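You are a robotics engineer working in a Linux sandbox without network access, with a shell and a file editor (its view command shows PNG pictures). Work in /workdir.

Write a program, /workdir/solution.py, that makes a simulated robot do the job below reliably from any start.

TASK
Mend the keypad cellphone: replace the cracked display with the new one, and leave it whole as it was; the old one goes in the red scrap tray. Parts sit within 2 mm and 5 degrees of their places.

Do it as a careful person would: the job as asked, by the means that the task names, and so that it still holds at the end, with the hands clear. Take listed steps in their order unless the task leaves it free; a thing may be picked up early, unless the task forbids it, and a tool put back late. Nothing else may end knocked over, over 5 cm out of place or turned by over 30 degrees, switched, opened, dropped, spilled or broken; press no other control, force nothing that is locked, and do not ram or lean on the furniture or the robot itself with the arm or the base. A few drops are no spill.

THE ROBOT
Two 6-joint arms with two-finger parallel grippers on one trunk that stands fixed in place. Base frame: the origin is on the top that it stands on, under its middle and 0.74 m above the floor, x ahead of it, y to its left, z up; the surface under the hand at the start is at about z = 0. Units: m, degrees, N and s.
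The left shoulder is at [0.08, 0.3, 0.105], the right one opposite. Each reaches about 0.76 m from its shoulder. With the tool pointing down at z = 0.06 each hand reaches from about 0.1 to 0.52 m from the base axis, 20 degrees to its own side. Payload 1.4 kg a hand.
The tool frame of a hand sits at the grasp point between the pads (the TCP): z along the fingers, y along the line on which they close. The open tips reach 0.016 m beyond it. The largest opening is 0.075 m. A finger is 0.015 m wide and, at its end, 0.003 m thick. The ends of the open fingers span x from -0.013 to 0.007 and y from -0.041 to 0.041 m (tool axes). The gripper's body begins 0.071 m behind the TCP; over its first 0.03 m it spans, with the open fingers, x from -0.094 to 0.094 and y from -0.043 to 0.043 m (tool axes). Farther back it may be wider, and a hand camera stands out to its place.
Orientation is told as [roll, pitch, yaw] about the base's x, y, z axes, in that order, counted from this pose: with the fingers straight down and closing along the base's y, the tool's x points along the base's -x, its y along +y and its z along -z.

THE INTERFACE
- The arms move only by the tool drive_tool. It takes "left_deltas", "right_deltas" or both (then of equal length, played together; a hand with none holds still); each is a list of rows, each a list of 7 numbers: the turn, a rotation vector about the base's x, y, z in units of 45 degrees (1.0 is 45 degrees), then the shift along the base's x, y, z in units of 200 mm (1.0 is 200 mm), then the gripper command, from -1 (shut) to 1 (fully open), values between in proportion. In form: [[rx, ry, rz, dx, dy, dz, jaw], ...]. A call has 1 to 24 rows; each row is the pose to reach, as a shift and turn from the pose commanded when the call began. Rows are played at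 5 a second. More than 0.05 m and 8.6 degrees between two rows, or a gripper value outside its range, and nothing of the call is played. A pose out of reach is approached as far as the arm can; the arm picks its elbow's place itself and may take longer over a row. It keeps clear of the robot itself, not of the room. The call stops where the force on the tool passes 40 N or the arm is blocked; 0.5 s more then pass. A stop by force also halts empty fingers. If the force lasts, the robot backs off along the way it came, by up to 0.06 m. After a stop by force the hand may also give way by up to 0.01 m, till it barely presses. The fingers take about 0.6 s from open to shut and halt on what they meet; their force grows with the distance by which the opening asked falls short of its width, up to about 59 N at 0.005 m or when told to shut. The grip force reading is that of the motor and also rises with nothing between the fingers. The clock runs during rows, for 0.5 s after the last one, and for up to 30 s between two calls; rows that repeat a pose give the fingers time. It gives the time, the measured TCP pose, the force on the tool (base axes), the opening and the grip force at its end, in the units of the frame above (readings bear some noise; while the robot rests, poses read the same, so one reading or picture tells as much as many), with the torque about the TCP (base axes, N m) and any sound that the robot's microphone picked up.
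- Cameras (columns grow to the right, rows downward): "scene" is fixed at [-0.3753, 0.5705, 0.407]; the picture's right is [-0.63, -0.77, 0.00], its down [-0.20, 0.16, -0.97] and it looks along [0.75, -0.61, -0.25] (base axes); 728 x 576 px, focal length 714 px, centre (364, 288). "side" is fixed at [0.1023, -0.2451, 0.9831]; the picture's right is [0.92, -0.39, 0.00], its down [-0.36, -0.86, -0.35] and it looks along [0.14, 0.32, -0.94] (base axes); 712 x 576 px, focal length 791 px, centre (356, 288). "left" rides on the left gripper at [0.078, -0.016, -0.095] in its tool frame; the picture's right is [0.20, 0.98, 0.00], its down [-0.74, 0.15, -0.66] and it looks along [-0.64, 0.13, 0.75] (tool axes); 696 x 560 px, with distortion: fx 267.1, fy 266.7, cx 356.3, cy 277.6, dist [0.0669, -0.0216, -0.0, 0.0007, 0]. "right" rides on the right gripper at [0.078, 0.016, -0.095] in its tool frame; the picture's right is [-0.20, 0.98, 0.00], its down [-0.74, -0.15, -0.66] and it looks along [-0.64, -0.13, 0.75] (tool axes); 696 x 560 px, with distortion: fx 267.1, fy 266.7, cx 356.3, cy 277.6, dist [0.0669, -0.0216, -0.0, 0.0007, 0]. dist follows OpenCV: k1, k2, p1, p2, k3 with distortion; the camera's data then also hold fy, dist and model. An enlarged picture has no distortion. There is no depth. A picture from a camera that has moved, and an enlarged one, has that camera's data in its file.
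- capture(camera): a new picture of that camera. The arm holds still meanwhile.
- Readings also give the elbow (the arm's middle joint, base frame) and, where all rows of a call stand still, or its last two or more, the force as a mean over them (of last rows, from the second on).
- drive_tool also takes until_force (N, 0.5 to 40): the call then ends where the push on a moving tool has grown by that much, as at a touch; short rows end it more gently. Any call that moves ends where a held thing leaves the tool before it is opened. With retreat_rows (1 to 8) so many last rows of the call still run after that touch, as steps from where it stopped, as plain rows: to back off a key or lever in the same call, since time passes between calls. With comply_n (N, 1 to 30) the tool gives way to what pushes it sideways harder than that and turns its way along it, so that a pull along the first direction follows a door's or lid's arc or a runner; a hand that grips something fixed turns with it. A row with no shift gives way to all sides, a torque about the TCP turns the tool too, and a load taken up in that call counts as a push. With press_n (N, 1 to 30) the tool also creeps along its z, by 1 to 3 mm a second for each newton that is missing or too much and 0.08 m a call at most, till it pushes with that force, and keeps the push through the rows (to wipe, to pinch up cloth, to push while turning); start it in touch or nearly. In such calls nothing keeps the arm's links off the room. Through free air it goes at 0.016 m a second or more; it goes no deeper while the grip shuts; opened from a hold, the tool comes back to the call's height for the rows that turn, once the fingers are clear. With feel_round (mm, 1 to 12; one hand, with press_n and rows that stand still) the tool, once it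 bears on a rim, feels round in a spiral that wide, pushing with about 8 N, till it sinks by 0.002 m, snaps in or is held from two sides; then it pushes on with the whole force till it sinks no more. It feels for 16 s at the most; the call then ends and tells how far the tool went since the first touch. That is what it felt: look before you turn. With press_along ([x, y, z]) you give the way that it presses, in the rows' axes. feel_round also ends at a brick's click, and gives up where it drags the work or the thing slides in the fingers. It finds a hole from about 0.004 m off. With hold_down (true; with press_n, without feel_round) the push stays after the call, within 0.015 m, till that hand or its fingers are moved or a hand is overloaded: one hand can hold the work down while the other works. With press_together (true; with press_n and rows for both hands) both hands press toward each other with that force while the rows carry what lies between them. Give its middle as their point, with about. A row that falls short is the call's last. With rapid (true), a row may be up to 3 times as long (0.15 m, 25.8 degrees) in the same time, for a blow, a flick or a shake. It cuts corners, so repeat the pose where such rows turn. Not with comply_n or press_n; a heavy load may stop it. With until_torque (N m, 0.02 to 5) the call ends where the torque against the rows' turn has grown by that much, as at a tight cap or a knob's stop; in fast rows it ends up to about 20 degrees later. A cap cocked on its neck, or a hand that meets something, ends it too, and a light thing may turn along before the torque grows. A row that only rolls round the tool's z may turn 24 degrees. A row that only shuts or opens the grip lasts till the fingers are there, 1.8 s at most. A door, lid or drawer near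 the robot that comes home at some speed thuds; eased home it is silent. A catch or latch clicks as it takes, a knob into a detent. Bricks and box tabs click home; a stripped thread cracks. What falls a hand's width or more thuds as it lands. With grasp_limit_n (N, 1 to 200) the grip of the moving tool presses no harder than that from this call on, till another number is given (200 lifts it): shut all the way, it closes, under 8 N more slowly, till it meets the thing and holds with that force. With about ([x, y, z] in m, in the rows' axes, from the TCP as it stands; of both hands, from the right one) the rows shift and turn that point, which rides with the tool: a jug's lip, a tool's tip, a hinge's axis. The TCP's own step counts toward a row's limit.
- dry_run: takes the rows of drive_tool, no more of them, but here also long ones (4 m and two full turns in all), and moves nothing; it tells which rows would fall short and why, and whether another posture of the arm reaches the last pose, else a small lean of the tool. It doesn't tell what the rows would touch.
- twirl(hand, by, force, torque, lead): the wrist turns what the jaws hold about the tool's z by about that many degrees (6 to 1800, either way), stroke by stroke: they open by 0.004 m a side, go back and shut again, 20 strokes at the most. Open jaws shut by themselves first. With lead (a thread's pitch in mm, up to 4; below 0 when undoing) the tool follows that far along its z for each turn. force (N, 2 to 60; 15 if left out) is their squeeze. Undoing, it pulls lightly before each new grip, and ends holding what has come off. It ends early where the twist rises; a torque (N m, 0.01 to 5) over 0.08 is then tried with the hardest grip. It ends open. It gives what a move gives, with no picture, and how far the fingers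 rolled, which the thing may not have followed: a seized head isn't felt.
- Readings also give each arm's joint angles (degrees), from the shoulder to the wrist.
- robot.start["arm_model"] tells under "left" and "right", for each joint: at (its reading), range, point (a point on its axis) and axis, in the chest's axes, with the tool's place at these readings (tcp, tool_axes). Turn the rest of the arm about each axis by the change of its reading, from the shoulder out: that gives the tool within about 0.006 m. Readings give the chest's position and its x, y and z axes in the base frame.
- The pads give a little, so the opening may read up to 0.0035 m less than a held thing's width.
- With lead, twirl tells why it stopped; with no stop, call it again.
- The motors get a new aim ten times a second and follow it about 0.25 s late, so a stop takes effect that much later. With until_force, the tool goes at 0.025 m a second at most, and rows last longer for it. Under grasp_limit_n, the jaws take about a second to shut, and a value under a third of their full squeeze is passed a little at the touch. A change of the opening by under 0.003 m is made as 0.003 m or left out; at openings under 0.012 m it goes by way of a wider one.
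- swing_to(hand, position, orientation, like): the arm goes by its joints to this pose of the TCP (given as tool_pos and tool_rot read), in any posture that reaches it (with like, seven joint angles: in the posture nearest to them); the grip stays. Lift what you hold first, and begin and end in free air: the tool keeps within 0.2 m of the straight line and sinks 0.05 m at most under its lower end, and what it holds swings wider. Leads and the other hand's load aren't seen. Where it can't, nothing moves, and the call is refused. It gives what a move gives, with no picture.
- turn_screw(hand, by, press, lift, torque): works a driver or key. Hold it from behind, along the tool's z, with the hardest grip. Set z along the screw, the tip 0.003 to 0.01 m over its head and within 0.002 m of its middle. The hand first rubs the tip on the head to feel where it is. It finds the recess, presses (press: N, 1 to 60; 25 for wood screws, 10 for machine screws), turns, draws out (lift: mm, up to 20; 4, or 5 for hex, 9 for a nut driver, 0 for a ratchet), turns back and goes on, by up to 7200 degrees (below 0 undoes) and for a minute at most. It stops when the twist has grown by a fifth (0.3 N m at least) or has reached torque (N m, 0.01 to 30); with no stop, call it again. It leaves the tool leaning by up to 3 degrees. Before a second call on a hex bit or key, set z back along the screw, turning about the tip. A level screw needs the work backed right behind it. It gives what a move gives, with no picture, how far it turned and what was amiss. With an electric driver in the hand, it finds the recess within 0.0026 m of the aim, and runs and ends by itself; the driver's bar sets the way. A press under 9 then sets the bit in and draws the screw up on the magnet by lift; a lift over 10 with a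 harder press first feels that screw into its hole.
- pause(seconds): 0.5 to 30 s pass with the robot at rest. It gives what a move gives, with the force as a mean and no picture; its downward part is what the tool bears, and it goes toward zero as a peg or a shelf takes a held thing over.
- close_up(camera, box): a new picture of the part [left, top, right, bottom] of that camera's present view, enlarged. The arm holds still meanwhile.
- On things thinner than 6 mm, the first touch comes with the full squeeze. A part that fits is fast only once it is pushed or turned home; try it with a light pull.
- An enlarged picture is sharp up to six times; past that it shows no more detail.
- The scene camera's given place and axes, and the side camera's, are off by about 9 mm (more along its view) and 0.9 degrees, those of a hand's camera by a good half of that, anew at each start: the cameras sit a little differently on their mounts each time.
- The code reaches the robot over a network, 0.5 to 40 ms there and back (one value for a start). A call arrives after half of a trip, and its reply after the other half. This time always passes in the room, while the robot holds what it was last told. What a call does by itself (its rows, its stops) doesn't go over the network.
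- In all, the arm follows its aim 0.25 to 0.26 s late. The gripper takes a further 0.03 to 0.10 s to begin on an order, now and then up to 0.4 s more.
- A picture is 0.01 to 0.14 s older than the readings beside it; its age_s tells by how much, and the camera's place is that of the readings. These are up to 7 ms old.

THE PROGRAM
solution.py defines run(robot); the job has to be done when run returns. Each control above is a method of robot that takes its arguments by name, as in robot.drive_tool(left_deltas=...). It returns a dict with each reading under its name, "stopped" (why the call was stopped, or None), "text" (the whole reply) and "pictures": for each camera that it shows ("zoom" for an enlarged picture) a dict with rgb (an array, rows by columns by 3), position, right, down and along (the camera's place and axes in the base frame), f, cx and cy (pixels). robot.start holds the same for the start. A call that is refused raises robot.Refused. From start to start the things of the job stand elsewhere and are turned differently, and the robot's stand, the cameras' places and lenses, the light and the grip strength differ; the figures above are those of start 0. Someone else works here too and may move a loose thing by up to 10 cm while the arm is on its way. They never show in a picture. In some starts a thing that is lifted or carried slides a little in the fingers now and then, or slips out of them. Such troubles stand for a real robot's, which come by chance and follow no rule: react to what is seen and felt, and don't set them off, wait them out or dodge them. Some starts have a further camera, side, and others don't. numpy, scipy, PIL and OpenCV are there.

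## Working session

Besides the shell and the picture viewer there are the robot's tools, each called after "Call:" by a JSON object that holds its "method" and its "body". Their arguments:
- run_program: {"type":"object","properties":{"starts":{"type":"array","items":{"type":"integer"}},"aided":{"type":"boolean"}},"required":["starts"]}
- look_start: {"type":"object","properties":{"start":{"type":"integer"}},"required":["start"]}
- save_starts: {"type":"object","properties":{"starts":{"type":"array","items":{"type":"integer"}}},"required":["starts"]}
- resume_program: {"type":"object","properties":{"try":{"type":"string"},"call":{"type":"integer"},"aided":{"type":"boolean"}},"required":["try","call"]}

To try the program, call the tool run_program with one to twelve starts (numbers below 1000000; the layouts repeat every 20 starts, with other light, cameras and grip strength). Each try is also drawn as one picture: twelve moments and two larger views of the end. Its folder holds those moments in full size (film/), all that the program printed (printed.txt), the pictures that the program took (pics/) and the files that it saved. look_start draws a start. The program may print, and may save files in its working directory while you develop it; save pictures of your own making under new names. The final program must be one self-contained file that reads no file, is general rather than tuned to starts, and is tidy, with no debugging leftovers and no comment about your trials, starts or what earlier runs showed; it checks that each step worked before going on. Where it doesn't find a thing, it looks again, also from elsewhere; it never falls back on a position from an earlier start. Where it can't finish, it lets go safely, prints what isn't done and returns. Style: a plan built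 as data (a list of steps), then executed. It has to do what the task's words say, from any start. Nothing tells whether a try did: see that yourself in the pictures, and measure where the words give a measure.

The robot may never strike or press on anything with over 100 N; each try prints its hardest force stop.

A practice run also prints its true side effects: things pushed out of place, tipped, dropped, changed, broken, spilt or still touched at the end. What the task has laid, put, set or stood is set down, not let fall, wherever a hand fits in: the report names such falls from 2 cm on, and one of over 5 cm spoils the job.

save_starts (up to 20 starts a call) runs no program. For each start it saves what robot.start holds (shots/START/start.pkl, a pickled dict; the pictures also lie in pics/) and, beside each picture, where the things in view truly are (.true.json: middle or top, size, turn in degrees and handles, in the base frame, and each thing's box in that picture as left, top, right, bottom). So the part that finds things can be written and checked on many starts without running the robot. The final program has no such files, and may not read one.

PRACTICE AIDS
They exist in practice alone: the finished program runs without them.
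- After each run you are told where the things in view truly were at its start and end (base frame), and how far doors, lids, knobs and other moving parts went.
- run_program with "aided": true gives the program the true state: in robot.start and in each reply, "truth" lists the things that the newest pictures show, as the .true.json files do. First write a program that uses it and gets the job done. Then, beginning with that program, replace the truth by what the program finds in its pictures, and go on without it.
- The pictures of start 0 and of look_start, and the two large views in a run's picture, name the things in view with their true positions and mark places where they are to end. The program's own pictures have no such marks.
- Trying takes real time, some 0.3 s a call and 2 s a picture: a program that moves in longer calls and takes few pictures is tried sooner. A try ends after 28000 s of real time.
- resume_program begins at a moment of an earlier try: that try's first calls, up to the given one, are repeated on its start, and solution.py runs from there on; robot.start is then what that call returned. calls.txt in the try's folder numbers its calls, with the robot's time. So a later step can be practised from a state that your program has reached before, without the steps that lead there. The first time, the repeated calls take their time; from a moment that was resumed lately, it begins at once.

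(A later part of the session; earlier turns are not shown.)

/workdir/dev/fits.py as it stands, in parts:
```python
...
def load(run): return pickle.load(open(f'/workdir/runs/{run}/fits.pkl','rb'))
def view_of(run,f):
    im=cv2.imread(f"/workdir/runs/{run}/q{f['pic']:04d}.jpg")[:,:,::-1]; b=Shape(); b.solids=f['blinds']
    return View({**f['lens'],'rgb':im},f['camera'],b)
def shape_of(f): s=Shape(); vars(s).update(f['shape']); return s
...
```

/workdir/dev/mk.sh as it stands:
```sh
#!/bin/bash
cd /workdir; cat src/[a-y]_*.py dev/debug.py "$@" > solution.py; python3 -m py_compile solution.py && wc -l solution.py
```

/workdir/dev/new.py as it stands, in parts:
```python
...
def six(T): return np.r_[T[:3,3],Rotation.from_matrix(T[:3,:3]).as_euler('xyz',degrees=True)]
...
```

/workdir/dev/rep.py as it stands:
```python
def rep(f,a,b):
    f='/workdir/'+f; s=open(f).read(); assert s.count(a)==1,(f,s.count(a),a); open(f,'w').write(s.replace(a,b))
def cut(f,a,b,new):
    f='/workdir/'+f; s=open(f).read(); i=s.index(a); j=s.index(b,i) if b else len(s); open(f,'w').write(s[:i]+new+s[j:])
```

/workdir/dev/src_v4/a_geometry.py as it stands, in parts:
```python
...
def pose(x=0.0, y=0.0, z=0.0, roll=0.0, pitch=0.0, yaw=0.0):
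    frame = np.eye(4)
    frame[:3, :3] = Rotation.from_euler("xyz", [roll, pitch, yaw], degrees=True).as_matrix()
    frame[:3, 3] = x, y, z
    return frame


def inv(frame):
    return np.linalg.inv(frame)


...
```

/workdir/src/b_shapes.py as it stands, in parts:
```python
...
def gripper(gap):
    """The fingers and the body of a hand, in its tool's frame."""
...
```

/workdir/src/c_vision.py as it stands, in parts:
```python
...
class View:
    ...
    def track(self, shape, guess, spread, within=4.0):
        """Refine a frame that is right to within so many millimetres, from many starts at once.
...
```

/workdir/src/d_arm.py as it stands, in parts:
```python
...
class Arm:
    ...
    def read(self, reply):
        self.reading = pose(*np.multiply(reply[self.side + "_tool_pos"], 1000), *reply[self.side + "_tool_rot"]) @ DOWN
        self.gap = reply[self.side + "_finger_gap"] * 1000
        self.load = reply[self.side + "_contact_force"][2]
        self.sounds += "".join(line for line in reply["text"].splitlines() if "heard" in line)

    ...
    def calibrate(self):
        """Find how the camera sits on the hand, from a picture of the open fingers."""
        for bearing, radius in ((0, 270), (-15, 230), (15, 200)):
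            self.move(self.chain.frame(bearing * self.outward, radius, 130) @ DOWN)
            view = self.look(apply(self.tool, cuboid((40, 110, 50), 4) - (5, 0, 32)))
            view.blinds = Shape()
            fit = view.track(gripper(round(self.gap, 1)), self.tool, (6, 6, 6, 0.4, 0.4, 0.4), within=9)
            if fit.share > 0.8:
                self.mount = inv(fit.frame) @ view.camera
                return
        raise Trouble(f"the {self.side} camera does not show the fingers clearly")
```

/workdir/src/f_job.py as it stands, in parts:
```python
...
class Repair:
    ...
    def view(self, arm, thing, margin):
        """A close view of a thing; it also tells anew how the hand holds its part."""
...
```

```bash
cd /workdir && export OMP_NUM_THREADS=1 OPENBLAS_NUM_THREADS=1 && python3 - <<'E'
exec(open('dev/rep.py').read())
rep('src/d_arm.py','''            fit = view.track(gripper(round(self.gap, 1)), self.tool, (6, 6, 6, 0.4, 0.4, 0.4), within=9)
''','''            fits = (view.track(gripper(round(self.gap, 1)), self.tool @ pose(*shift), (6, 6, 6, 0.4, 0.4, 0.4), within=9)
                    for shift in itertools.product((0, 9, -9, 18, -18), (0, 7, -7), (0, 9, -9, 18, -18)))
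            fit = max(fits, key=lambda fit: fit.merit)
''')
E
cat > /tmp/t5.py <<'E'
import sys; sys.argv=['x']
exec(open('/workdir/dev/fits.py').read().split("if __name__")[0])
S=(6,6,6,.4,.4,.4); seen=set(); D=[]; t0=time.time()
for d in sorted(glob.glob('/workdir/runs/02[5-6]_start*')):
    run=d.split('/')[-1]
    for f in load(run)[:2]:
        v=view_of(run,f); sh=shape_of(f)
        fs=[v.track(sh,f['guess']@pose(*s),S,9) for s in itertools.product((0, 9, -9, 18, -18), (0, 7, -7), (0, 9, -9, 18, -18))]
        t=max(fs,key=lambda t:t.merit); e=six(inv(f['frame'])@t.frame); g=[six(inv(t.frame)@x.frame) for x in fs if x.share>.8]
        D.append(np.r_[abs(e),len(g),abs(np.array(g)).max(0)[:3].max()])
        if abs(e).max()>.15: print(run,f['share'],t.share,e)
D=np.array(D); print(np.median(D,0),D.max(0),D.min(0),(time.time()-t0)/len(D))
E
python3 /tmp/t5.py; awk '$1>=97 && $1<=150' runs/026_start71/log.txt | grep -v "truth" | cut -c1-170 | sed 's/stopped in row/row/; s/(left hand).*//' | tail -34
```

```text
026_start72 0.32142857142857145 1.0 [ 3.58 -0.03  3.88 -0.21  0.04  0.04]
[ 0.    0.    0.    0.    0.    0.   40.    0.02] [ 3.58  0.03  3.88  0.21  0.04  0.04 51.    0.5 ] [ 0.    0.    0.    0.    0.    0.   20.    0.01] 1.0388222336769104
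 126    l 24x[98.48 -357.80 1.94 1.56 1.94 0.14]  T [356.00 30.00 83.16 0.04 -0.82 -91.15] F [-3.1, 4.5, -1.7] gap 25.2  
 127    l 1x[0.00 0.00 0.00 0.00 0.00 0.00]  T [355.90 30.00 83.16 0.04 -0.82 -91.15] F [-3.5, 5.5, -1.3] gap 25.2  
 128   search q128 phone 0.94/727 moved [1.02 -1.65 -0.13 -0.17 0.19 -0.25] at [354.09 12.69 -0.13 -0.17 0.19 -90.66] 0.8s
 129    l 5x[-1.37 -0.60 -3.24 1.04 0.21 0.45]  T [355.30 27.50 79.74 -0.08 0.05 -90.62] F [-4.0, 4.1, -1.8] gap 25.2  
 130    l 5x[-0.77 1.90 -19.54 -0.06 -0.08 -0.04]  T [353.50 30.20 60.84 -0.47 0.45 -90.40] F [1.8, -1.1, 0.7] gap 25.2  
 131   search q131 phone 0.92/618 moved [-0.86 1.19 0.54 0.09 -0.11 0.22] at [355.53 13.25 0.54 0.09 -0.11 -90.44] 0.6s
 132    l 10x[1.90 0.09 -10.03 -0.52 -0.50 -0.00]  T [355.40 32.90 49.44 0.73 0.87 -90.19] F [3.4, -3.0, 0.1] gap 25.2  
 133   track q133 phone 0.91/605 moved [0.26 -0.09 0.09 0.03 -0.10 -0.03] at [355.34 13.11 0.09 0.03 -0.10 -90.47] 0.1s
 134    l 10x[0.03 -2.57 0.50 -0.92 0.66 -0.18]  T [356.10 30.60 49.98 0.22 -0.15 -89.93] F [1.6, -2.9, 1.2] gap 25.2  
 135   track q135 phone 0.92/620 moved [-0.39 0.14 -0.46 -0.10 -0.04 0.09] at [355.47 13.58 -0.46 -0.10 -0.04 -90.38] 0.1s
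 136    l 20x[0.00 0.00 -12.26 0.00 0.00 0.00] {'until_force': 5} T [356.20 30.00 45.16 0.52 -0.21 -90.03] F [0.1, -0.4, 1.2] gap 25.2 row 16 
 137    l 20x[0.00 0.00 -12.26 0.00 0.00 0.00] {'until_force': 5} T [356.30 28.90 45.26 0.42 -0.51 -90.04] F [-0.9, 0.6, -1.5] gap 25.2 row 2 
 138    l 3x[0.00 0.00 -1.20 0.00 0.00 0.00] {'grasp_limit_n': 20} T [354.80 29.20 45.66 0.02 -0.52 -90.04] F [2.9, -3.9, 5.9] gap 4.0  
 139    l 3x[0.00 0.00 0.00 0.00 0.00 0.00]  T [354.50 29.10 46.16 0.12 -0.52 -90.14] F [0.3, -0.5, -0.6] gap 24.8  
 139 !! Lost('the board was not between the fingers')
 139 == recover  t=205.9
 140    l 5x[-0.00 0.00 33.84 -0.00 0.00 0.00]  T [356.80 28.20 76.66 0.12 -0.61 -90.04] F [-3.0, 2.3, -1.8] gap 24.8  
 140 -- find_again board t=207.4
 140 -- find board   t=207.4
 141    l 5x[0.00 0.00 3.34 -0.00 -0.00 0.00]  T [356.20 28.00 80.26 0.12 -0.61 -90.14] F [-0.8, -1.4, -0.2] gap 24.8  
 142    l 9x[-102.23 84.08 49.90 1.54 -2.21 -13.97]  T [252.60 111.00 129.06 1.63 1.19 -103.79] F [0.2, -0.8, -1.4] gap 24.8  
 143   search q143 board 0.98/352 moved [71.71 122.05 25.07 0.01 0.37 12.97] at [354.04 12.27 25.07 0.01 0.37 -90.82] 0.6s
 143   search q143 board 0.98/352 moved [71.59 121.93 11.23 -0.08 0.42 13.00] at [353.95 12.42 25.23 -0.08 0.42 -90.79] 0.5s
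 143   search q143 board 0.98/352 moved [71.52 121.86 -2.68 -0.10 0.45 13.01] at [353.91 12.50 25.32 -0.10 0.45 -90.77] 0.5s
 144   search q144 board 0.97/352 moved [-0.15 -0.03 0.19 -0.12 0.11 0.04] at [354.02 12.42 25.26 -0.11 0.48 -90.78] 0.5s
 144 == put_aside board  t=211.3
 144 -- pick_up board left t=211.3
 144 -- grasp left board board t=211.3
 145    l 9x[101.68 -81.73 -49.06 -0.07 2.04 13.01]  T [355.90 32.30 80.56 0.58 0.86 -91.79] F [-3.9, 2.9, -1.8] gap 24.8  
 146   search q146 board 1.00/290 moved [-2.24 1.84 1.62 -0.19 -0.28 0.37] at [355.90 14.62 26.90 -0.29 0.20 -90.41] 0.5s
 147    l 5x[0.20 -0.74 -0.56 -0.60 0.91 1.40]  T [356.30 30.40 81.66 -0.09 0.11 -90.42] F [-3.1, 3.8, -1.0] gap 24.8  
 148    l 5x[-0.12 1.10 -21.50 0.09 0.20 0.01]  T [355.40 32.70 62.06 -0.89 0.70 -90.20] F [0.6, -0.6, 1.8] gap 24.8  
 149   search q149 board 1.00/266 moved [0.82 0.18 0.31 0.24 0.04 0.04] at [356.07 13.80 27.21 -0.05 0.24 -90.36] 0.4s
 150    l 10x[0.58 -1.83 -11.48 -0.40 -0.79 -0.08]  T [354.90 31.70 49.06 -0.38 0.59 -90.00] F [1.1, -1.4, 0.1] gap 24.8  
```

```bash
cd /workdir && dev/mk.sh; awk '/== put_aside back/{p=1} /HOLD back/{print; exit} p' runs/026_start65/log.txt | cut -c1-150 | tail -26; awk '/== put_aside chassis/{p=1} /HOLD chassis/{print; exit} p' runs/026_start71/log.txt | cut -c1-150 | tail -24
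```

```text
1312 solution.py
  32    l 5x[-1.31 1.34 -13.27 0.13 0.14 -0.08]  T [349.30 4.60 64.57 -0.35 0.36 -88.10] F [-1.4, 0.4, -1.5] gap 55.0  
  33   search q33 phone 0.91/476 moved [0.78 -0.34 0.46 0.22 -0.06 0.01] at [350.78 2.95 0.46 0.22 -0.06 -88.17] 0.9s
  34    l 10x[1.02 -1.39 -7.88 -0.33 -0.52 -0.02]  T [349.10 3.30 56.41 -0.14 0.03 -87.80] F [3.6, -3.8, 0.2] gap 55.0  
  35   track q35 phone 0.90/497 moved [-0.27 0.31 0.22 0.11 0.02 -0.10] at [350.84 3.30 0.22 0.11 0.02 -88.27] 0.1s
  36    l 10x[1.44 -0.01 -5.92 0.00 -0.22 -0.38]  T [350.10 3.10 50.80 0.14 0.11 -87.79] F [3.1, -3.2, 0.5] gap 55.0  
  37   track q37 phone 0.91/487 moved [0.26 0.04 -0.50 0.01 0.04 0.04] at [350.78 3.02 -0.50 0.01 0.04 -88.23] 0.1s
  38    l 10x[0.45 -0.06 -0.83 -0.04 0.05 -0.37]  T [351.70 3.00 53.10 -0.00 -0.23 -88.19] F [1.2, -1.2, 1.3] gap 55.0  
  39   track q39 phone 0.90/452 moved [-0.15 -0.14 -0.39 -0.12 0.04 -0.04] at [350.62 3.13 -0.39 -0.12 0.04 -88.26] 0.1s
  40    l 10x[-0.74 0.05 -3.11 0.19 0.07 -0.04]  T [350.80 3.20 50.89 0.31 0.13 -88.39] F [-0.3, -0.5, 2.0] gap 55.0  
  41   track q41 phone 0.91/449 moved [-0.18 -0.23 -0.24 0.02 0.01 0.01] at [350.50 3.27 -0.24 0.02 0.01 -88.26] 0.1s
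  42    l 10x[-0.18 0.03 -0.68 -0.07 0.22 0.06]  T [350.60 3.30 51.02 -0.20 -0.19 -88.19] F [-0.5, -0.7, 1.0] gap 55.0  
  43   track q43 phone 0.90/447 moved [-0.14 0.15 -0.05 -0.04 0.01 0.04] at [350.62 3.40 -0.05 -0.04 0.01 -88.22] 0.1s
  44    l 10x[0.03 0.05 -0.63 0.13 -0.09 -0.01]  T [350.30 2.80 48.88 0.14 0.00 -88.39] F [0.3, -0.8, 1.1] gap 55.0  
  45   track q45 phone 0.90/442 moved [0.33 -0.07 0.51 0.03 -0.04 -0.01] at [350.60 3.06 0.51 0.03 -0.04 -88.23] 0.1s
  46    l 10x[0.15 0.16 1.36 -0.02 0.07 0.10]  T [351.10 3.30 51.27 -0.08 -0.16 -88.19] F [0.2, -0.9, 1.5] gap 55.0  
  47   track q47 phone 0.91/448 moved [-0.12 0.26 -0.44 0.02 -0.01 -0.01] at [350.83 3.23 -0.44 0.02 -0.01 -88.24] 0.1s
  48    l 10x[-0.16 -0.03 -1.23 0.10 -0.06 -0.02]  T [350.60 3.50 49.00 -0.01 0.15 -88.29] F [-3.0, 1.6, -1.6] gap 55.0  
  49   track q49 phone 0.91/444 moved [0.15 -0.16 0.24 -0.06 -0.02 0.04] at [350.66 3.08 0.24 -0.06 -0.02 -88.20] 0.1s
  50    l 10x[0.06 -0.23 0.96 -0.11 0.03 0.05]  T [350.60 3.20 48.96 -0.05 0.07 -88.30] F [1.7, -2.8, 1.0] gap 55.0  
  51   track q51 phone 0.91/444 moved [-0.21 0.26 0.41 0.10 0.02 -0.03] at [350.96 3.32 0.41 0.10 0.02 -88.23] 0.1s
  52    l 10x[0.15 0.05 1.17 -0.02 -0.09 0.04]  T [351.30 3.20 50.46 -0.25 -0.15 -88.19] F [2.7, -1.5, 1.1] gap 55.0  
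  53   track q53 phone 0.90/446 moved [0.11 0.06 0.08 -0.04 -0.05 -0.01] at [350.94 3.20 0.08 -0.04 -0.05 -88.24] 0.1s
  54    l 3x[0.00 0.00 -0.00 0.00 0.00 0.00] {'grasp_limit_n': 200} T [351.10 3.20 50.17 -0.10 -0.00 -88.19] F [0.4, -1.7, 2.5] gap 46.6  
  55    l 7x[-1.05 1.07 16.00 0.00 0.00 0.00]  SEAT [1.23 -0.07 12.70 0.20 -0.40 -0.10] F [0.5, 0.8, -2.1] gap 46.6  ['heard: pop']
  56   search q56 back cover 0.99/130 moved [-0.19 0.00 0.12 -0.06 0.39 0.06] at [350.94 2.20 44.02 0.14 -0.01 -88.29] 0.2s
  56 HOLD back cover [0.10 0.10 -0.05 -0.04 -0.39 -0.00] tilt [2.49 3.01 0.00] shift [0.00 0.00 -2.33]
  92    l 10x[1.17 -1.26 -9.64 -0.50 -0.37 0.01]  T [356.90 13.30 50.55 0.46 0.95 -90.28] F [-0.6, 0.6, 1.0] gap 53.6  
  93   track q93 phone 0.88/616 moved [-1.07 0.74 -0.62 -0.00 -0.07 0.25] at [355.83 13.90 -0.62 -0.00 -0.07 -90.34] 0.1s
  94    l 10x[-0.85 0.45 -7.84 -0.98 0.40 -0.01]  T [354.60 14.80 40.38 -0.13 0.01 -89.92] F [3.1, -3.9, 0.9] gap 53.6  
  95   track q95 phone 0.91/572 moved [0.39 0.03 1.09 0.11 -0.14 -0.01] at [355.85 13.58 1.09 0.11 -0.14 -90.35] 0.1s
  96    l 10x[0.96 -0.91 3.66 -0.10 -0.17 -0.36]  T [356.50 13.30 45.39 0.16 0.05 -90.02] F [0.2, -0.8, 0.8] gap 53.6  
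  97   track q97 phone 0.88/599 moved [0.14 -0.27 -0.95 -0.09 0.14 -0.12] at [355.51 13.53 -0.95 -0.09 0.14 -90.47] 0.1s
  98    l 10x[-0.69 0.06 -2.85 0.04 0.16 -0.40]  T [355.20 13.50 41.94 0.04 -0.08 -90.42] F [1.0, -2.2, 1.6] gap 53.6  
  99   track q99 phone 0.91/574 moved [-0.10 0.04 0.30 0.04 -0.03 0.11] at [355.62 13.52 0.30 0.04 -0.03 -90.37] 0.1s
 100    l 10x[0.23 0.02 1.19 0.03 -0.00 0.03]  T [356.20 13.00 44.44 -0.21 -0.05 -90.42] F [-0.6, -0.3, 1.8] gap 53.6  
 101   track q101 phone 0.88/592 moved [-0.13 0.17 -0.32 -0.13 0.01 -0.06] at [355.76 13.67 -0.32 -0.13 0.01 -90.43] 0.1s
 102    l 10x[-0.19 0.44 -1.19 0.03 -0.05 -0.00]  T [355.40 13.50 40.46 0.01 0.04 -90.52] F [3.5, -2.9, 1.0] gap 53.6  
 103   track q103 phone 0.89/571 moved [0.12 -0.05 0.81 0.11 -0.06 -0.01] at [355.81 13.54 0.81 0.11 -0.06 -90.44] 0.1s
 104    l 10x[0.19 0.04 3.28 -0.06 -0.05 0.05]  T [355.10 14.20 45.06 -0.19 -0.00 -90.42] F [0.7, -1.7, 1.0] gap 53.6  
 105   track q105 phone 0.89/595 moved [-0.22 0.05 -0.47 -0.05 0.04 0.03] at [355.79 13.81 -0.47 -0.05 0.04 -90.41] 0.1s
 106    l 10x[0.51 -0.25 -1.98 0.02 -0.08 0.01]  T [354.90 13.80 42.22 0.06 -0.04 -90.42] F [1.8, -1.8, 0.4] gap 53.6  
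 107   track q107 phone 0.90/574 moved [1.02 -0.54 0.36 0.08 -0.01 -0.05] at [355.28 12.77 0.36 0.08 -0.01 -90.46] 0.1s
 108    l 10x[0.18 -0.80 0.96 0.02 -0.01 -0.02]  T [354.90 13.30 45.47 -0.02 -0.03 -90.52] F [0.1, 0.1, 1.3] gap 53.6  
 109   track q109 phone 0.89/596 moved [-0.84 0.57 -0.54 -0.03 -0.05 0.11] at [355.80 13.61 -0.54 -0.03 -0.05 -90.35] 0.1s
 110    l 10x[0.69 0.19 -2.49 -0.01 0.00 0.11]  T [357.40 12.40 42.71 0.21 -0.08 -90.42] F [-0.1, -1.4, 1.7] gap 53.6  
 111   track q111 phone 0.87/589 moved [-0.07 -0.05 -0.06 0.02 0.02 -0.06] at [355.77 13.72 -0.06 0.02 0.02 -90.41] 0.1s
 112    l 3x[0.00 0.00 -0.00 0.00 0.00 0.00] {'grasp_limit_n': 200} T [356.10 12.30 42.46 -0.31 -0.01 -90.32] F [-5.4, 5.1, -0.9] gap 46.1  
 113    l 7x[-1.08 1.05 16.00 0.00 0.00 0.00]  SEAT [-0.47 -0.40 10.50 -0.00 -0.10 -0.10] F [0.6, -1.0, -2.2] gap 46.1  ['heard: pop']
 114   search q114 chassis 0.95/315 moved [0.11 0.26 0.04 -0.24 0.19 -0.07] at [355.62 14.06 34.64 -0.24 0.09 -90.58] 0.2s
 114 HOLD chassis [1.23 0.02 -0.77 -0.07 -0.20 0.16] tilt [2.17 -0.68 0.00] shift [0.00 0.00 0.16]
```

Call:
{"method": "run_program", "body": {"starts": [72,75,76,77,78,79,80,81,82,83,84,85], "aided": true}}

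```text
start 72: the program ran to its end; ended at 570 s after 365 calls; force stops 0; side effects: none; picture: runs/027_start72/film.png
truly, at the start (base frame, m): new display middle [0.134, -0.021, 0.014], turned -54.0 degrees; grey chassis middle [0.255, 0.06, 0.031], turned -90.0 degrees; red back cover middle [0.255, 0.06, 0.035], turned -90.0 degrees; scrap top [0.315, -0.17, 0.004], turned -90.0 degrees; red scrap tray middle [0.315, -0.17, 0.013], turned -90.0 degrees; ribbed parts rest middle [0.25, 0.285, 0.006], turned -90.0 degrees; leaflet middle [0.488, 0.045, 0.133], turned -92.0 degrees; spare part rest middle [0.134, -0.021, 0.006], turned -54.0 degrees
truly, at the end (base frame, m): new display middle [0.255, 0.042, 0.025], turned -90.0 degrees; grey chassis middle [0.255, 0.06, 0.031], turned -90.0 degrees; red back cover middle [0.255, 0.06, 0.035], turned -90.0 degrees; cracked display middle [0.317, -0.169, 0.006], turned -90.0 degrees; scrap top [0.315, -0.17, 0.004], turned -90.0 degrees; ribbed parts rest middle [0.25, 0.285, 0.006], turned -90.0 degrees; red scrap tray middle [0.315, -0.17, 0.013], turned -90.0 degrees; leaflet middle [0.488, 0.045, 0.133], turned -92.0 degrees; spare part rest middle [0.134, -0.021, 0.006], turned -54.0 degrees
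The new display is in, the phone is whole again, and the cracked display lies in the scrap tray.
calls 365 t 570.4 cpu 53

start 75: the program ran to its end; ended at 531 s after 357 calls; force stops 0; side effects: none; picture: runs/027_start75/film.png
truly, at the start (base frame, m): new display middle [0.184, 0.037, 0.014], turned -120.0 degrees; grey chassis middle [0.305, 0.11, 0.031], turned -90.0 degrees; red back cover middle [0.305, 0.11, 0.035], turned -90.0 degrees; scrap top [0.365, -0.12, 0.004], turned -90.0 degrees; ribbed parts rest middle [0.3, 0.335, 0.006], turned -90.0 degrees; leaflet middle [0.565, 0.158, 0.133], turned -96.0 degrees; red scrap tray middle [0.365, -0.12, 0.013], turned -90.0 degrees; spare part rest middle [0.184, 0.037, 0.006], turned -120.0 degrees
truly, at the end (base frame, m): new display middle [0.305, 0.092, 0.025], turned -90.0 degrees; grey chassis middle [0.305, 0.11, 0.031], turned -90.0 degrees; red back cover middle [0.305, 0.11, 0.035], turned -90.0 degrees; cracked display middle [0.367, -0.12, 0.006], turned -90.0 degrees; scrap top [0.365, -0.12, 0.004], turned -90.0 degrees; ribbed parts rest middle [0.3, 0.335, 0.006], turned -90.0 degrees; red scrap tray middle [0.365, -0.12, 0.013], turned -90.0 degrees; leaflet middle [0.565, 0.158, 0.133], turned -96.0 degrees; spare part rest middle [0.184, 0.037, 0.006], turned -120.0 degrees
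The new display is in, the phone is whole again, and the cracked display lies in the scrap tray.
calls 357 t 530.5 cpu 57

start 76: the program ran to its end; ended at 528 s after 341 calls; force stops 0; side effects: none; picture: runs/027_start76/film.png
truly, at the start (base frame, m): new display middle [0.121, -0.026, 0.014], turned -69.0 degrees; grey chassis middle [0.305, 0.06, 0.031], turned -90.0 degrees; red back cover middle [0.305, 0.06, 0.035], turned -90.0 degrees; scrap top [0.365, -0.17, 0.004], turned -90.0 degrees; ribbed parts rest middle [0.3, 0.285, 0.006], turned -90.0 degrees; red scrap tray middle [0.365, -0.17, 0.013], turned -90.0 degrees; leaflet middle [0.606, 0.095, 0.133], turned -86.0 degrees; spare part rest middle [0.121, -0.026, 0.006], turned -69.0 degrees
truly, at the end (base frame, m): new display middle [0.305, 0.042, 0.025], turned -90.0 degrees; grey chassis middle [0.305, 0.06, 0.031], turned -90.0 degrees; red back cover middle [0.305, 0.06, 0.035], turned -90.0 degrees; cracked display middle [0.347, -0.152, 0.006], turned 113.0 degrees; scrap top [0.365, -0.17, 0.004], turned -90.0 degrees; ribbed parts rest middle [0.3, 0.285, 0.006], turned -90.0 degrees; red scrap tray middle [0.365, -0.17, 0.013], turned -90.0 degrees; leaflet middle [0.606, 0.095, 0.133], turned -86.0 degrees; spare part rest middle [0.121, -0.026, 0.006], turned -69.0 degrees
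154 discard cracked display !! the cracked display slipped from the fingers
176 discard cracked display !! the cracked display slipped from the fingers
The new display is in, the phone is whole again, and the cracked display lies in the scrap tray.
calls 341 t 527.8 cpu 57

start 77: the program ran to its end; ended at 567 s after 374 calls; force stops 0; side effects: none; picture: runs/027_start77/film.png
truly, at the start (base frame, m): new display middle [0.189, -0.057, 0.014], turned -116.0 degrees; grey chassis middle [0.305, 0.06, 0.031], turned -90.0 degrees; red back cover middle [0.305, 0.06, 0.035], turned -90.0 degrees; scrap top [0.365, -0.17, 0.004], turned -90.0 degrees; ribbed parts rest middle [0.3, 0.285, 0.006], turned -90.0 degrees; red scrap tray middle [0.365, -0.17, 0.013], turned -90.0 degrees; leaflet middle [0.57, 0.009, 0.133], turned -92.0 degrees; spare part rest middle [0.189, -0.057, 0.006], turned -116.0 degrees
truly, at the end (base frame, m): new display middle [0.305, 0.042, 0.025], turned -90.0 degrees; long green board middle [0.305, 0.06, 0.029], turned -90.0 degrees; grey chassis middle [0.305, 0.06, 0.031], turned -90.0 degrees; red back cover middle [0.305, 0.06, 0.035], turned -90.0 degrees; cracked display middle [0.366, -0.171, 0.006], turned 90.0 degrees; scrap top [0.365, -0.17, 0.004], turned -90.0 degrees; ribbed parts rest middle [0.3, 0.285, 0.006], turned -90.0 degrees; red scrap tray middle [0.365, -0.17, 0.013], turned -90.0 degrees; spare part rest middle [0.189, -0.057, 0.006], turned -116.0 degrees; leaflet middle [0.57, 0.009, 0.133], turned -92.0 degrees
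127 put_aside board  !! the board slipped from the fingers
The new display is in, the phone is whole again, and the cracked display lies in the scrap tray.
calls 374 t 566.8 cpu 58

start 78: the program ran to its end; ended at 638 s after 421 calls; force stops 0; side effects: none; picture: runs/027_start78/film.png
truly, at the start (base frame, m): new display middle [0.215, -0.077, 0.014], turned -62.0 degrees; grey chassis middle [0.355, 0.01, 0.031], turned -90.0 degrees; red back cover middle [0.355, 0.01, 0.035], turned -90.0 degrees; scrap top [0.415, -0.22, 0.004], turned -90.0 degrees; red scrap tray middle [0.415, -0.22, 0.013], turned -90.0 degrees; ribbed parts rest middle [0.35, 0.235, 0.006], turned -90.0 degrees; spare part rest middle [0.215, -0.077, 0.006], turned -62.0 degrees; leaflet middle [0.63, -0.063, 0.133], turned -81.0 degrees
truly, at the end (base frame, m): new display middle [0.355, -0.008, 0.025], turned -90.0 degrees; long green board middle [0.355, 0.01, 0.029], turned -90.0 degrees; white battery middle [0.355, 0.008, 0.034], turned -90.0 degrees; grey chassis middle [0.355, 0.01, 0.031], turned -90.0 degrees; red back cover middle [0.355, 0.01, 0.035], turned -90.0 degrees; cracked display middle [0.416, -0.22, 0.006], turned 90.0 degrees; scrap top [0.415, -0.22, 0.004], turned -90.0 degrees; ribbed parts rest middle [0.35, 0.235, 0.006], turned -90.0 degrees; red scrap tray middle [0.415, -0.22, 0.013], turned -90.0 degrees; spare part rest middle [0.215, -0.077, 0.006], turned -62.0 degrees; leaflet middle [0.63, -0.063, 0.133], turned -81.0 degrees
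135 put_aside board  !! the board slipped from the fingers
The new display is in, the phone is whole again, and the cracked display lies in the scrap tray.
calls 421 t 638.3 cpu 63

start 79: the program ran to its end; ended at 631 s after 425 calls; force stops 0; side effects: none; picture: runs/027_start79/film.png
truly, at the start (base frame, m): new display middle [0.236, 0.005, 0.014], turned -111.0 degrees; grey chassis middle [0.355, 0.11, 0.031], turned -90.0 degrees; red back cover middle [0.355, 0.11, 0.035], turned -90.0 degrees; scrap top [0.415, -0.12, 0.004], turned -90.0 degrees; ribbed parts rest middle [0.35, 0.335, 0.006], turned -90.0 degrees; red scrap tray middle [0.415, -0.12, 0.013], turned -90.0 degrees; leaflet middle [0.627, 0.161, 0.133], turned -89.0 degrees; spare part rest middle [0.236, 0.005, 0.006], turned -111.0 degrees
truly, at the end (base frame, m): new display middle [0.355, 0.092, 0.025], turned -90.0 degrees; grey chassis middle [0.355, 0.11, 0.031], turned -90.0 degrees; red back cover middle [0.355, 0.11, 0.035], turned -90.0 degrees; cracked display middle [0.407, -0.088, 0.006], turned -93.0 degrees; scrap top [0.415, -0.12, 0.004], turned -90.0 degrees; ribbed parts rest middle [0.35, 0.335, 0.006], turned -90.0 degrees; red scrap tray middle [0.415, -0.12, 0.013], turned -90.0 degrees; leaflet middle [0.627, 0.161, 0.133], turned -89.0 degrees; spare part rest middle [0.236, 0.005, 0.006], turned -111.0 degrees
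154 discard cracked display !! the cracked display slipped from the fingers
176 discard cracked display !! the cracked display slipped from the fingers
201 put_in new display !! the new display has shifted in the fingers
396 put_in back cover !! the back cover is not in its seat
The new display is in, the phone is whole again, and the cracked display lies in the scrap tray.
calls 425 t 631.2 cpu 68

start 80: the program ran to its end; ended at 848 s after 605 calls; force stops 0; side effects: none; picture: runs/027_start80/film.png
truly, at the start (base frame, m): new display middle [0.192, 0.005, 0.014], turned -107.0 degrees; grey chassis middle [0.305, 0.11, 0.031], turned -90.0 degrees; red back cover middle [0.305, 0.11, 0.035], turned -90.0 degrees; scrap top [0.365, -0.12, 0.004], turned -90.0 degrees; ribbed parts rest middle [0.3, 0.335, 0.006], turned -90.0 degrees; leaflet middle [0.567, 0.212, 0.133], turned -77.0 degrees; red scrap tray middle [0.365, -0.12, 0.013], turned -90.0 degrees; spare part rest middle [0.192, 0.005, 0.006], turned -107.0 degrees
truly, at the end (base frame, m): new display middle [0.305, 0.092, 0.025], turned -90.0 degrees; long green board middle [0.306, 0.11, 0.029], turned -90.0 degrees; white battery middle [0.305, 0.108, 0.034], turned -91.0 degrees; grey chassis middle [0.305, 0.11, 0.031], turned -90.0 degrees; red back cover middle [0.305, 0.11, 0.035], turned -90.0 degrees; cracked display middle [0.366, -0.119, 0.006], turned 90.0 degrees; scrap top [0.365, -0.12, 0.004], turned -90.0 degrees; ribbed parts rest middle [0.3, 0.335, 0.006], turned -90.0 degrees; red scrap tray middle [0.365, -0.12, 0.013], turned -90.0 degrees; leaflet middle [0.567, 0.212, 0.133], turned -77.0 degrees; spare part rest middle [0.192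, 0.005, 0.006], turned -107.0 degrees
148 discard cracked display !! the cracked display slipped from the fingers
228 discard cracked display !! the cracked display cannot be gripped well
306 discard cracked display !! the cracked display cannot be gripped well
384 discard cracked display !! the cracked display cannot be gripped well
458 put_in board !! the board slipped from the fingers
The new display is in, the phone is whole again, and the cracked display lies in the scrap tray.
calls 605 t 847.8 cpu 65

start 81: the program ran to its end; ended at 546 s after 334 calls; force stops 0; side effects: none; picture: runs/027_start81/film.png
truly, at the start (base frame, m): new display middle [0.132, 0.017, 0.014], turned -120.0 degrees; grey chassis middle [0.255, 0.21, 0.031], turned -90.0 degrees; red back cover middle [0.255, 0.21, 0.035], turned -90.0 degrees; scrap top [0.315, -0.02, 0.004], turned -90.0 degrees; leaflet middle [0.528, 0.156, 0.133], turned -80.0 degrees; ribbed parts rest middle [0.25, 0.435, 0.006], turned -90.0 degrees; red scrap tray middle [0.315, -0.02, 0.013], turned -90.0 degrees; spare part rest middle [0.132, 0.017, 0.006], turned -120.0 degrees
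truly, at the end (base frame, m): new display middle [0.255, 0.192, 0.025], turned -90.0 degrees; grey chassis middle [0.255, 0.21, 0.031], turned -90.0 degrees; red back cover middle [0.255, 0.21, 0.035], turned -90.0 degrees; cracked display middle [0.317, -0.023, 0.006], turned -91.0 degrees; scrap top [0.315, -0.02, 0.004], turned -90.0 degrees; ribbed parts rest middle [0.25, 0.435, 0.006], turned -90.0 degrees; leaflet middle [0.528, 0.156, 0.133], turned -80.0 degrees; red scrap tray middle [0.315, -0.02, 0.013], turned -90.0 degrees; spare part rest middle [0.132, 0.017, 0.006], turned -120.0 degrees
The new display is in, the phone is whole again, and the cracked display lies in the scrap tray.
calls 334 t 546.3 cpu 50

start 82: the program ran to its end; ended at 590 s after 382 calls; force stops 0; side effects: none; picture: runs/027_start82/film.png
truly, at the start (base frame, m): new display middle [0.167, -0.149, 0.014], turned -127.0 degrees; grey chassis middle [0.355, 0.01, 0.031], turned -90.0 degrees; red back cover middle [0.355, 0.01, 0.035], turned -90.0 degrees; scrap top [0.415, -0.22, 0.004], turned -90.0 degrees; red scrap tray middle [0.415, -0.22, 0.013], turned -90.0 degrees; ribbed parts rest middle [0.35, 0.235, 0.006], turned -90.0 degrees; leaflet middle [0.579, 0.1, 0.133], turned -91.0 degrees; spare part rest middle [0.167, -0.149, 0.006], turned -127.0 degrees
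truly, at the end (base frame, m): new display middle [0.355, -0.008, 0.025], turned -90.0 degrees; grey chassis middle [0.355, 0.01, 0.031], turned -90.0 degrees; red back cover middle [0.355, 0.01, 0.035], turned -90.0 degrees; cracked display middle [0.418, -0.22, 0.006], turned 90.0 degrees; scrap top [0.415, -0.22, 0.004], turned -90.0 degrees; ribbed parts rest middle [0.35, 0.235, 0.006], turned -90.0 degrees; red scrap tray middle [0.415, -0.22, 0.013], turned -90.0 degrees; spare part rest middle [0.167, -0.149, 0.006], turned -127.0 degrees; leaflet middle [0.579, 0.1, 0.133], turned -91.0 degrees
167 discard cracked display !! the cracked display is not where it was
The new display is in, the phone is whole again, and the cracked display lies in the scrap tray.
calls 382 t 590.2 cpu 62

start 83: the program ran to its end; ended at 542 s after 364 calls; force stops 0; side effects: none; picture: runs/027_start83/film.png
truly, at the start (base frame, m): new display middle [0.175, 0.039, 0.014], turned -109.0 degrees; grey chassis middle [0.355, 0.16, 0.031], turned -90.0 degrees; red back cover middle [0.355, 0.16, 0.035], turned -90.0 degrees; scrap top [0.415, -0.07, 0.004], turned -90.0 degrees; ribbed parts rest middle [0.35, 0.385, 0.006], turned -90.0 degrees; red scrap tray middle [0.415, -0.07, 0.013], turned -90.0 degrees; leaflet middle [0.627, 0.099, 0.133], turned -101.0 degrees; spare part rest middle [0.175, 0.039, 0.006], turned -109.0 degrees
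truly, at the end (base frame, m): new display middle [0.355, 0.142, 0.025], turned -90.0 degrees; long green board middle [0.356, 0.16, 0.029], turned -90.0 degrees; white battery middle [0.355, 0.157, 0.034], turned -90.0 degrees; grey chassis middle [0.355, 0.16, 0.031], turned -90.0 degrees; red back cover middle [0.355, 0.16, 0.035], turned -90.0 degrees; cracked display middle [0.414, -0.069, 0.006], turned -90.0 degrees; scrap top [0.415, -0.07, 0.004], turned -90.0 degrees; ribbed parts rest middle [0.35, 0.385, 0.006], turned -90.0 degrees; red scrap tray middle [0.415, -0.07, 0.013], turned -90.0 degrees; spare part rest middle [0.176, 0.039, 0.006], turned -109.0 degrees; leaflet middle [0.627, 0.099, 0.133], turned -101.0 degrees
255 put_in chassis !! the chassis is not where it was
The new display is in, the phone is whole again, and the cracked display lies in the scrap tray.
calls 364 t 542.2 cpu 63

start 84: the program ran to its end; ended at 540 s after 354 calls; force stops 0; side effects: none; picture: runs/027_start84/film.png
truly, at the start (base frame, m): new display middle [0.124, 0.001, 0.014], turned -91.0 degrees; grey chassis middle [0.255, 0.11, 0.031], turned -90.0 degrees; red back cover middle [0.255, 0.11, 0.035], turned -90.0 degrees; scrap top [0.315, -0.12, 0.004], turned -90.0 degrees; leaflet middle [0.543, 0.197, 0.133], turned -92.0 degrees; ribbed parts rest middle [0.25, 0.335, 0.006], turned -90.0 degrees; red scrap tray middle [0.315, -0.12, 0.013], turned -90.0 degrees; spare part rest middle [0.124, 0.001, 0.006], turned -91.0 degrees
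truly, at the end (base frame, m): new display middle [0.255, 0.092, 0.025], turned -90.0 degrees; grey chassis middle [0.255, 0.11, 0.031], turned -90.0 degrees; red back cover middle [0.255, 0.11, 0.035], turned -90.0 degrees; cracked display middle [0.316, -0.12, 0.006], turned -90.0 degrees; scrap top [0.315, -0.12, 0.004], turned -90.0 degrees; ribbed parts rest middle [0.25, 0.335, 0.006], turned -90.0 degrees; leaflet middle [0.543, 0.197, 0.133], turned -92.0 degrees; red scrap tray middle [0.315, -0.12, 0.013], turned -90.0 degrees; spare part rest middle [0.124, 0.001, 0.006], turned -91.0 degrees
The new display is in, the phone is whole again, and the cracked display lies in the scrap tray.
calls 354 t 540.1 cpu 51

start 85: the program ran to its end; ended at 600 s after 390 calls; force stops 0; side effects: none; picture: runs/027_start85/film.png
truly, at the start (base frame, m): new display middle [0.183, -0.111, 0.014], turned -90.0 degrees; grey chassis middle [0.355, 0.01, 0.031], turned -90.0 degrees; red back cover middle [0.355, 0.01, 0.035], turned -90.0 degrees; scrap top [0.415, -0.22, 0.004], turned -90.0 degrees; ribbed parts rest middle [0.35, 0.235, 0.006], turned -90.0 degrees; red scrap tray middle [0.415, -0.22, 0.013], turned -90.0 degrees; spare part rest middle [0.183, -0.111, 0.006], turned -90.0 degrees; leaflet middle [0.594, 0.021, 0.133], turned -95.0 degrees
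truly, at the end (base frame, m): new display middle [0.355, -0.008, 0.025], turned -90.0 degrees; grey chassis middle [0.355, 0.01, 0.031], turned -90.0 degrees; red back cover middle [0.355, 0.01, 0.035], turned -90.0 degrees; cracked display middle [0.417, -0.222, 0.006], turned 90.0 degrees; scrap top [0.415, -0.22, 0.004], turned -90.0 degrees; ribbed parts rest middle [0.35, 0.235, 0.006], turned -90.0 degrees; red scrap tray middle [0.415, -0.22, 0.013], turned -90.0 degrees; spare part rest middle [0.183, -0.111, 0.006], turned -90.0 degrees; leaflet middle [0.594, 0.021, 0.133], turned -95.0 degrees
The new display is in, the phone is whole again, and the cracked display lies in the scrap tray.
calls 390 t 600.1 cpu 57
```

```bash
cd /workdir && python3 dev/digest.py 027 | cut -c1-200; awk '$1>=146 && $1<=184' runs/027_start80/log.txt | sed 's/truth.*\(cracked display[^;]*\).*/truth \1/' | cut -c1-160 | sed 's/stopped in row/row/; s/(left hand).*//' | grep -v "truth new"
```

```text
72 tilt 1 grasp 3 5 3 2 2 2 3 2 3 3 3 | guide 4+0 3+1 3+1 4+1 2+1 | seat 0.4/-0.2 0.7/-0.1 0.0/-0.2 0.4/0.3 0.0/-0.0 | low |
75 tilt 4 grasp 3 2 3 2 2 3 3 2 3 4 4 | guide 2+1 2+1 2+1 2+1 6+1 | seat 0.1/0.0 0.2/0.3 0.3/-0.0 0.2/0.4 0.2/0.1 | low |
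76 tilt 5 grasp 5 2 2 1 2 3 3 4 3 4 2 | guide 1+1 2+1 1+1 2+1 3+1 | seat 0.1/0.2 0.9/0.1 0.1/-0.1 0.6/0.6 0.1/-0.1 | low | 154:cracked display slipped from the fingers 176:cracked display slipped from
77 tilt 2 grasp 3 3 3 2 1 3 3 3 1 3 3 3 | guide 2+1 2+1 2+1 3+1 3+1 | seat 0.1/0.0 0.6/0.3 0.2/-0.1 0.3/0.3 0.2/0.2 | low | 127:board slipped from the fingers
78 tilt 2 grasp 5 4 6 3 2 3 3 5 2 3 4 3 | guide 4+0 2+1 4+2 5+2 8+1 | seat 0.3/-0.0 0.5/0.0 0.2/-0.0 0.4/0.3 0.2/0.1 | low | 135:board slipped from the fingers
79 tilt 6 grasp 5 2 2 1 3 3 4 2 2 3 3 4 2 | guide 1+-1 2+1 4+1 5+1 5+1 8+1 1+1 | seat 0.4/0.2 0.6/0.1 0.2/-0.0 0.1/0.5 1.4/2.6! 0.2/0.1 | low phon60 | 154:cracked display slipped from the fingers 176:
80 tilt 2 grasp 5 3 3 2 2 24 24 24 2 3 1 1 4 4 3 | guide 2+1 0+0 4+1 5+1 1+1 4+1 | seat 0.3/-0.0 0.7/0.1 0.1/-0.1 0.4/0.3 0.0/0.1 | low | 148:cracked display slipped from the fingers 228:cracked displ
81 tilt 1 grasp 2 2 2 1 3 2 1 3 2 3 | guide 3+1 4+1 3+1 2+1 3+1 | seat 0.2/-0.1 0.6/0.1 0.1/-0.1 0.4/0.4 0.0/0.2 | low |
82 tilt 8 grasp 4 2 5 1 2 0 4 7 2 2 2 2 | guide 2+1 3+1 4+2 3+1 5+1 | seat 0.4/-0.4 0.4/0.0 0.2/-0.6 0.2/0.0 0.2/-0.6 | low ribb64 crac4 | 167:cracked display is not where it was
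83 tilt 1 grasp 3 2 3 2 3 2 2 2 0 3 3 2 | guide 2+1 2+1 2+1 5+1 2+1 | seat 0.4/0.2 0.5/0.1 0.1/-0.0 0.2/0.4 0.2/0.1 | low chas36 | 255:chassis is not where it was
84 tilt 1 grasp 3 3 3 1 2 4 3 1 4 2 3 | guide 5+0 3+1 3+1 3+1 3+1 | seat 0.3/-0.2 0.6/0.0 0.1/-0.2 0.2/0.5 0.1/-0.1 | low |
85 tilt 4 grasp 2 6 6 1 5 3 6 2 2 3 5 | guide 3+2 3+1 5+1 4+1 2+1 | seat 0.1/-0.1 0.6/-0.2 0.5/0.4 0.1/0.3 0.6/0.8 | low phon64 |
 146   search q146 cracked display 1.00/145 moved [0.70 -0.68 0.11 0.07 0.38 -0.11] at [302.86 84.20 35.41 0.06 0.38 -89.61] 0.1s
 146 HOLD cracked display [-0.31 0.06 -0.35 -0.12 -0.49 0.14] tilt [0.29 2.35 0.00] shift [0.00 0.00 -2.84]
 146 -- lay left right t=219.1
 146 -- free_spot left right t=219.1
 147    l 5x[0.00 0.00 13.54 -0.00 -0.00 -0.00]  SEAT [-0.75 -0.63 26.01 -0.14 0.58 -0.02] F [-0.9, 1.0, -2.1] gap 34.1  
 148    l 21x[-43.71 -144.84 -0.06 -2.61 3.09 89.94]  T [273.50 -29.30 67.16 -0.23 -0.52 -19.14] F [0.2, -0.5, 0.2] gap 0.0 row 14 
 148 !! Lost('the cracked display slipped from the fingers')
 148 truth cracked display [285.0, -9.0, 2.0] -14.0 0
 148 == recover  t=225.5
 149    l 5x[0.00 0.00 12.84 0.00 -0.00 0.00]  T [273.70 -29.70 79.06 -0.23 -0.52 -19.24] F [-1.1, 2.6, -1.7] gap 0.0  
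 149 -- find_again cracked display t=227.0
 149 -- find cracked display   t=227.0
 150    l 22x[-66.78 103.27 48.10 3.11 -1.07 -97.77]  T [205.80 71.60 127.06 -1.87 1.06 -116.41] F [2.3, -3.0, 1.0] gap 0.0  
 151   search q151 cracked display 0.61/162 moved [44.60 106.97 2.42 -0.24 4.80 101.43] at [281.76 -15.92 2.42 -0.24 4.80 -14.98] 0.5s
 151   search q151 cracked display 0.62/162 moved [44.66 106.98 -11.70 -0.27 5.02 101.37] at [281.75 -15.99 2.30 -0.27 5.02 -15.04] 0.4s
 151   search q151 cracked display 0.63/162 moved [49.06 110.42 -32.14 -2.83 3.88 100.34] at [282.88 -21.45 -4.14 -2.83 3.88 -16.07] 0.4s
 152   search q152 cracked display 0.97/162 moved [-1.74 3.31 5.43 2.75 -4.06 1.71] at [282.54 -17.63 1.23 0.04 -0.09 -14.17] 0.3s
 152 truth cracked display [285.0, -9.0, 2.0] -14.0 0
 152 == discard cracked display t=232.0
 152 -- pick_up cracked display right t=232.0
 152 -- grasp right cracked display cracked display t=232.0
 153    l 17x[120.10 275.39 0.10 0.42 0.05 66.40]  T [327.00 350.00 128.56 -1.42 1.89 -50.44] F [-0.7, -0.5, 0.3] gap 0.0  
 154    r 21x[-35.98 336.90 -50.50 -0.99 0.87 -63.86]  T [281.89 -19.94 81.70 -0.23 -0.47 -14.00] F [1.5, -0.7, 0.9] gap 41.0  
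 155   search q155 cracked display 0.99/162 moved [-5.74 -1.50 0.41 -0.32 0.47 2.14] at [276.61 -17.68 1.62 -0.28 0.38 -12.03] 0.3s
 156    r 5x[-5.16 2.31 -1.70 0.18 0.84 1.97]  T [277.89 -16.24 79.70 -0.34 0.23 -12.79] F [-2.7, -3.7, -1.0] gap 41.0  
 157    r 5x[-1.04 -1.33 -44.68 0.12 0.13 0.76]  T [276.39 -17.94 35.80 -0.26 0.42 -11.99] F [-0.3, 0.2, 1.6] gap 41.0  
 158   search q158 cracked display 0.98/162 moved [0.50 0.13 -0.21 0.24 -0.15 0.06] at [277.13 -17.66 1.41 -0.03 0.23 -11.97] 0.3s
 159    r 10x[0.60 0.15 -10.89 0.12 -0.16 0.01]  T [275.09 -17.24 24.30 0.33 1.32 -11.59] F [0.1, 0.7, 1.5] gap 41.0  
 160   track q160 cracked display 0.99/162 moved [0.13 0.25 -0.10 0.04 -0.12 0.02] at [277.30 -17.44 1.31 0.01 0.11 -11.95] 0.0s
 161    r 10x[2.10 -0.11 0.22 -0.50 -1.08 -0.26]  T [277.59 -17.44 24.20 -0.09 -0.08 -11.40] F [1.5, 0.2, -0.3] gap 41.0  
 162   track q162 cracked display 0.99/162 moved [0.01 -0.35 0.02 -0.10 -0.07 -0.11] at [277.23 -17.78 1.33 -0.09 0.04 -12.06] 0.0s
 163    r 10x[-0.19 -0.18 -5.27 -0.00 0.07 -0.60]  T [277.29 -17.34 22.90 -0.06 0.02 -12.10] F [4.2, 0.3, 12.9] gap 40.9  
 164    r 2x[0.00 0.00 2.58 0.00 0.00 0.00]  T [277.39 -17.24 23.30 0.04 0.02 -12.10] F [2.0, -0.8, 7.2] gap 40.9  
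 165   track q165 cracked display 0.99/162 moved [-0.24 0.13 -0.59 -0.11 -0.06 0.01] at [277.03 -17.60 0.75 -0.20 -0.02 -12.04] 0.0s
 166    r 10x[-0.20 -0.17 -4.95 -0.17 0.00 0.03]  T [277.09 -16.54 22.50 0.44 0.02 -12.10] F [3.7, -0.1, 14.6] gap 40.9  
 167    r 2x[0.00 0.00 2.92 0.00 0.00 0.00]  T [277.29 -16.44 22.90 0.54 0.02 -12.10] F [0.2, -2.7, 8.2] gap 40.9  
 168   track q168 cracked display 1.00/162 moved [-0.29 -0.05 -0.25 0.21 -0.13 0.25] at [276.74 -17.59 0.50 0.01 -0.15 -11.79] 0.0s
 169    r 10x[-0.40 -0.93 -4.79 -0.48 -0.03 0.25]  T [277.29 -16.84 22.10 0.44 0.02 -12.10] F [3.0, -1.6, 16.1] gap 40.9  
 170    r 2x[0.00 0.00 3.22 0.00 0.00 0.00]  T [277.19 -16.64 22.60 0.54 0.02 -12.10] F [2.4, -2.5, 10.8] gap 40.9  
 171   track q171 cracked display 1.00/162 moved [-0.22 -0.20 -0.05 -0.23 0.16 -0.11] at [276.48 -17.74 0.45 -0.21 0.01 -11.89] 0.0s
 172    r 10x[-0.48 -0.82 -4.53 -0.68 0.08 0.16]  T [277.19 -16.64 22.20 -0.47 -0.08 -11.80] F [3.1, -1.9, 19.6] gap 40.8  
 173    r 2x[0.00 0.00 3.92 0.00 0.00 0.00]  T [277.19 -16.44 22.80 -0.37 -0.08 -11.80] F [2.3, -4.2, 14.0] gap 40.8  
 174   track q174 cracked display 0.99/162 moved [0.06 -0.17 -0.42 0.10 -0.21 0.22] at [276.51 -17.92 0.03 -0.11 -0.20 -11.67] 0.0s
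 175    r 10x[-0.52 -1.24 -5.17 0.16 -0.11 0.07]  T [277.19 -16.94 21.30 0.14 -0.08 -12.00] F [3.5, -2.4, 21.2] gap 40.8  
 176    r 2x[0.00 0.00 4.24 0.00 0.00 0.00]  T [277.19 -16.74 22.10 0.24 -0.18 -12.00] F [1.2, -4.6, 12.1] gap 40.8  
 177   track q177 cracked display 1.00/162 moved [0.17 -0.12 -0.44 -0.08 -0.05 -0.08] at [276.65 -18.07 -0.40 -0.20 -0.25 -11.75] 0.0s
 178    r 10x[-0.40 -1.05 -4.90 -0.36 0.01 0.18]  T [277.19 -17.04 21.50 0.03 -0.28 -11.80] F [3.2, -2.1, 21.7] gap 40.8  
 179    r 2x[0.00 0.00 4.34 0.00 0.00 0.00]  T [277.19 -17.04 22.10 0.03 -0.28 -11.80] F [1.7, -3.5, 14.8] gap 40.9  
 180   track q180 cracked display 1.00/162 moved [-0.03 -0.34 0.02 0.07 0.15 0.05] at [276.54 -18.40 -0.38 -0.13 -0.10 -11.70] 0.0s
 181    r 10x[-0.46 -1.11 -4.87 -0.06 0.14 0.06]  T [276.59 -17.44 21.00 0.03 0.12 -11.70] F [4.7, -3.7, 22.8] gap 40.8  
 182    r 2x[0.00 0.00 4.56 0.00 0.00 0.00]  T [277.09 -17.14 22.00 0.23 0.02 -11.70] F [0.9, -4.1, 14.5] gap 40.9  
 183   track q183 cracked display 1.00/162 moved [-0.19 -0.04 0.00 -0.05 -0.01 0.03] at [276.35 -18.41 -0.38 -0.18 -0.11 -11.67] 0.0s
 184    r 10x[-0.54 -1.00 -4.77 -0.35 -0.02 0.02]  T [276.29 -17.44 20.90 -0.07 -0.08 -11.60] F [4.8, -2.7, 22.2] gap 40.8  
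```

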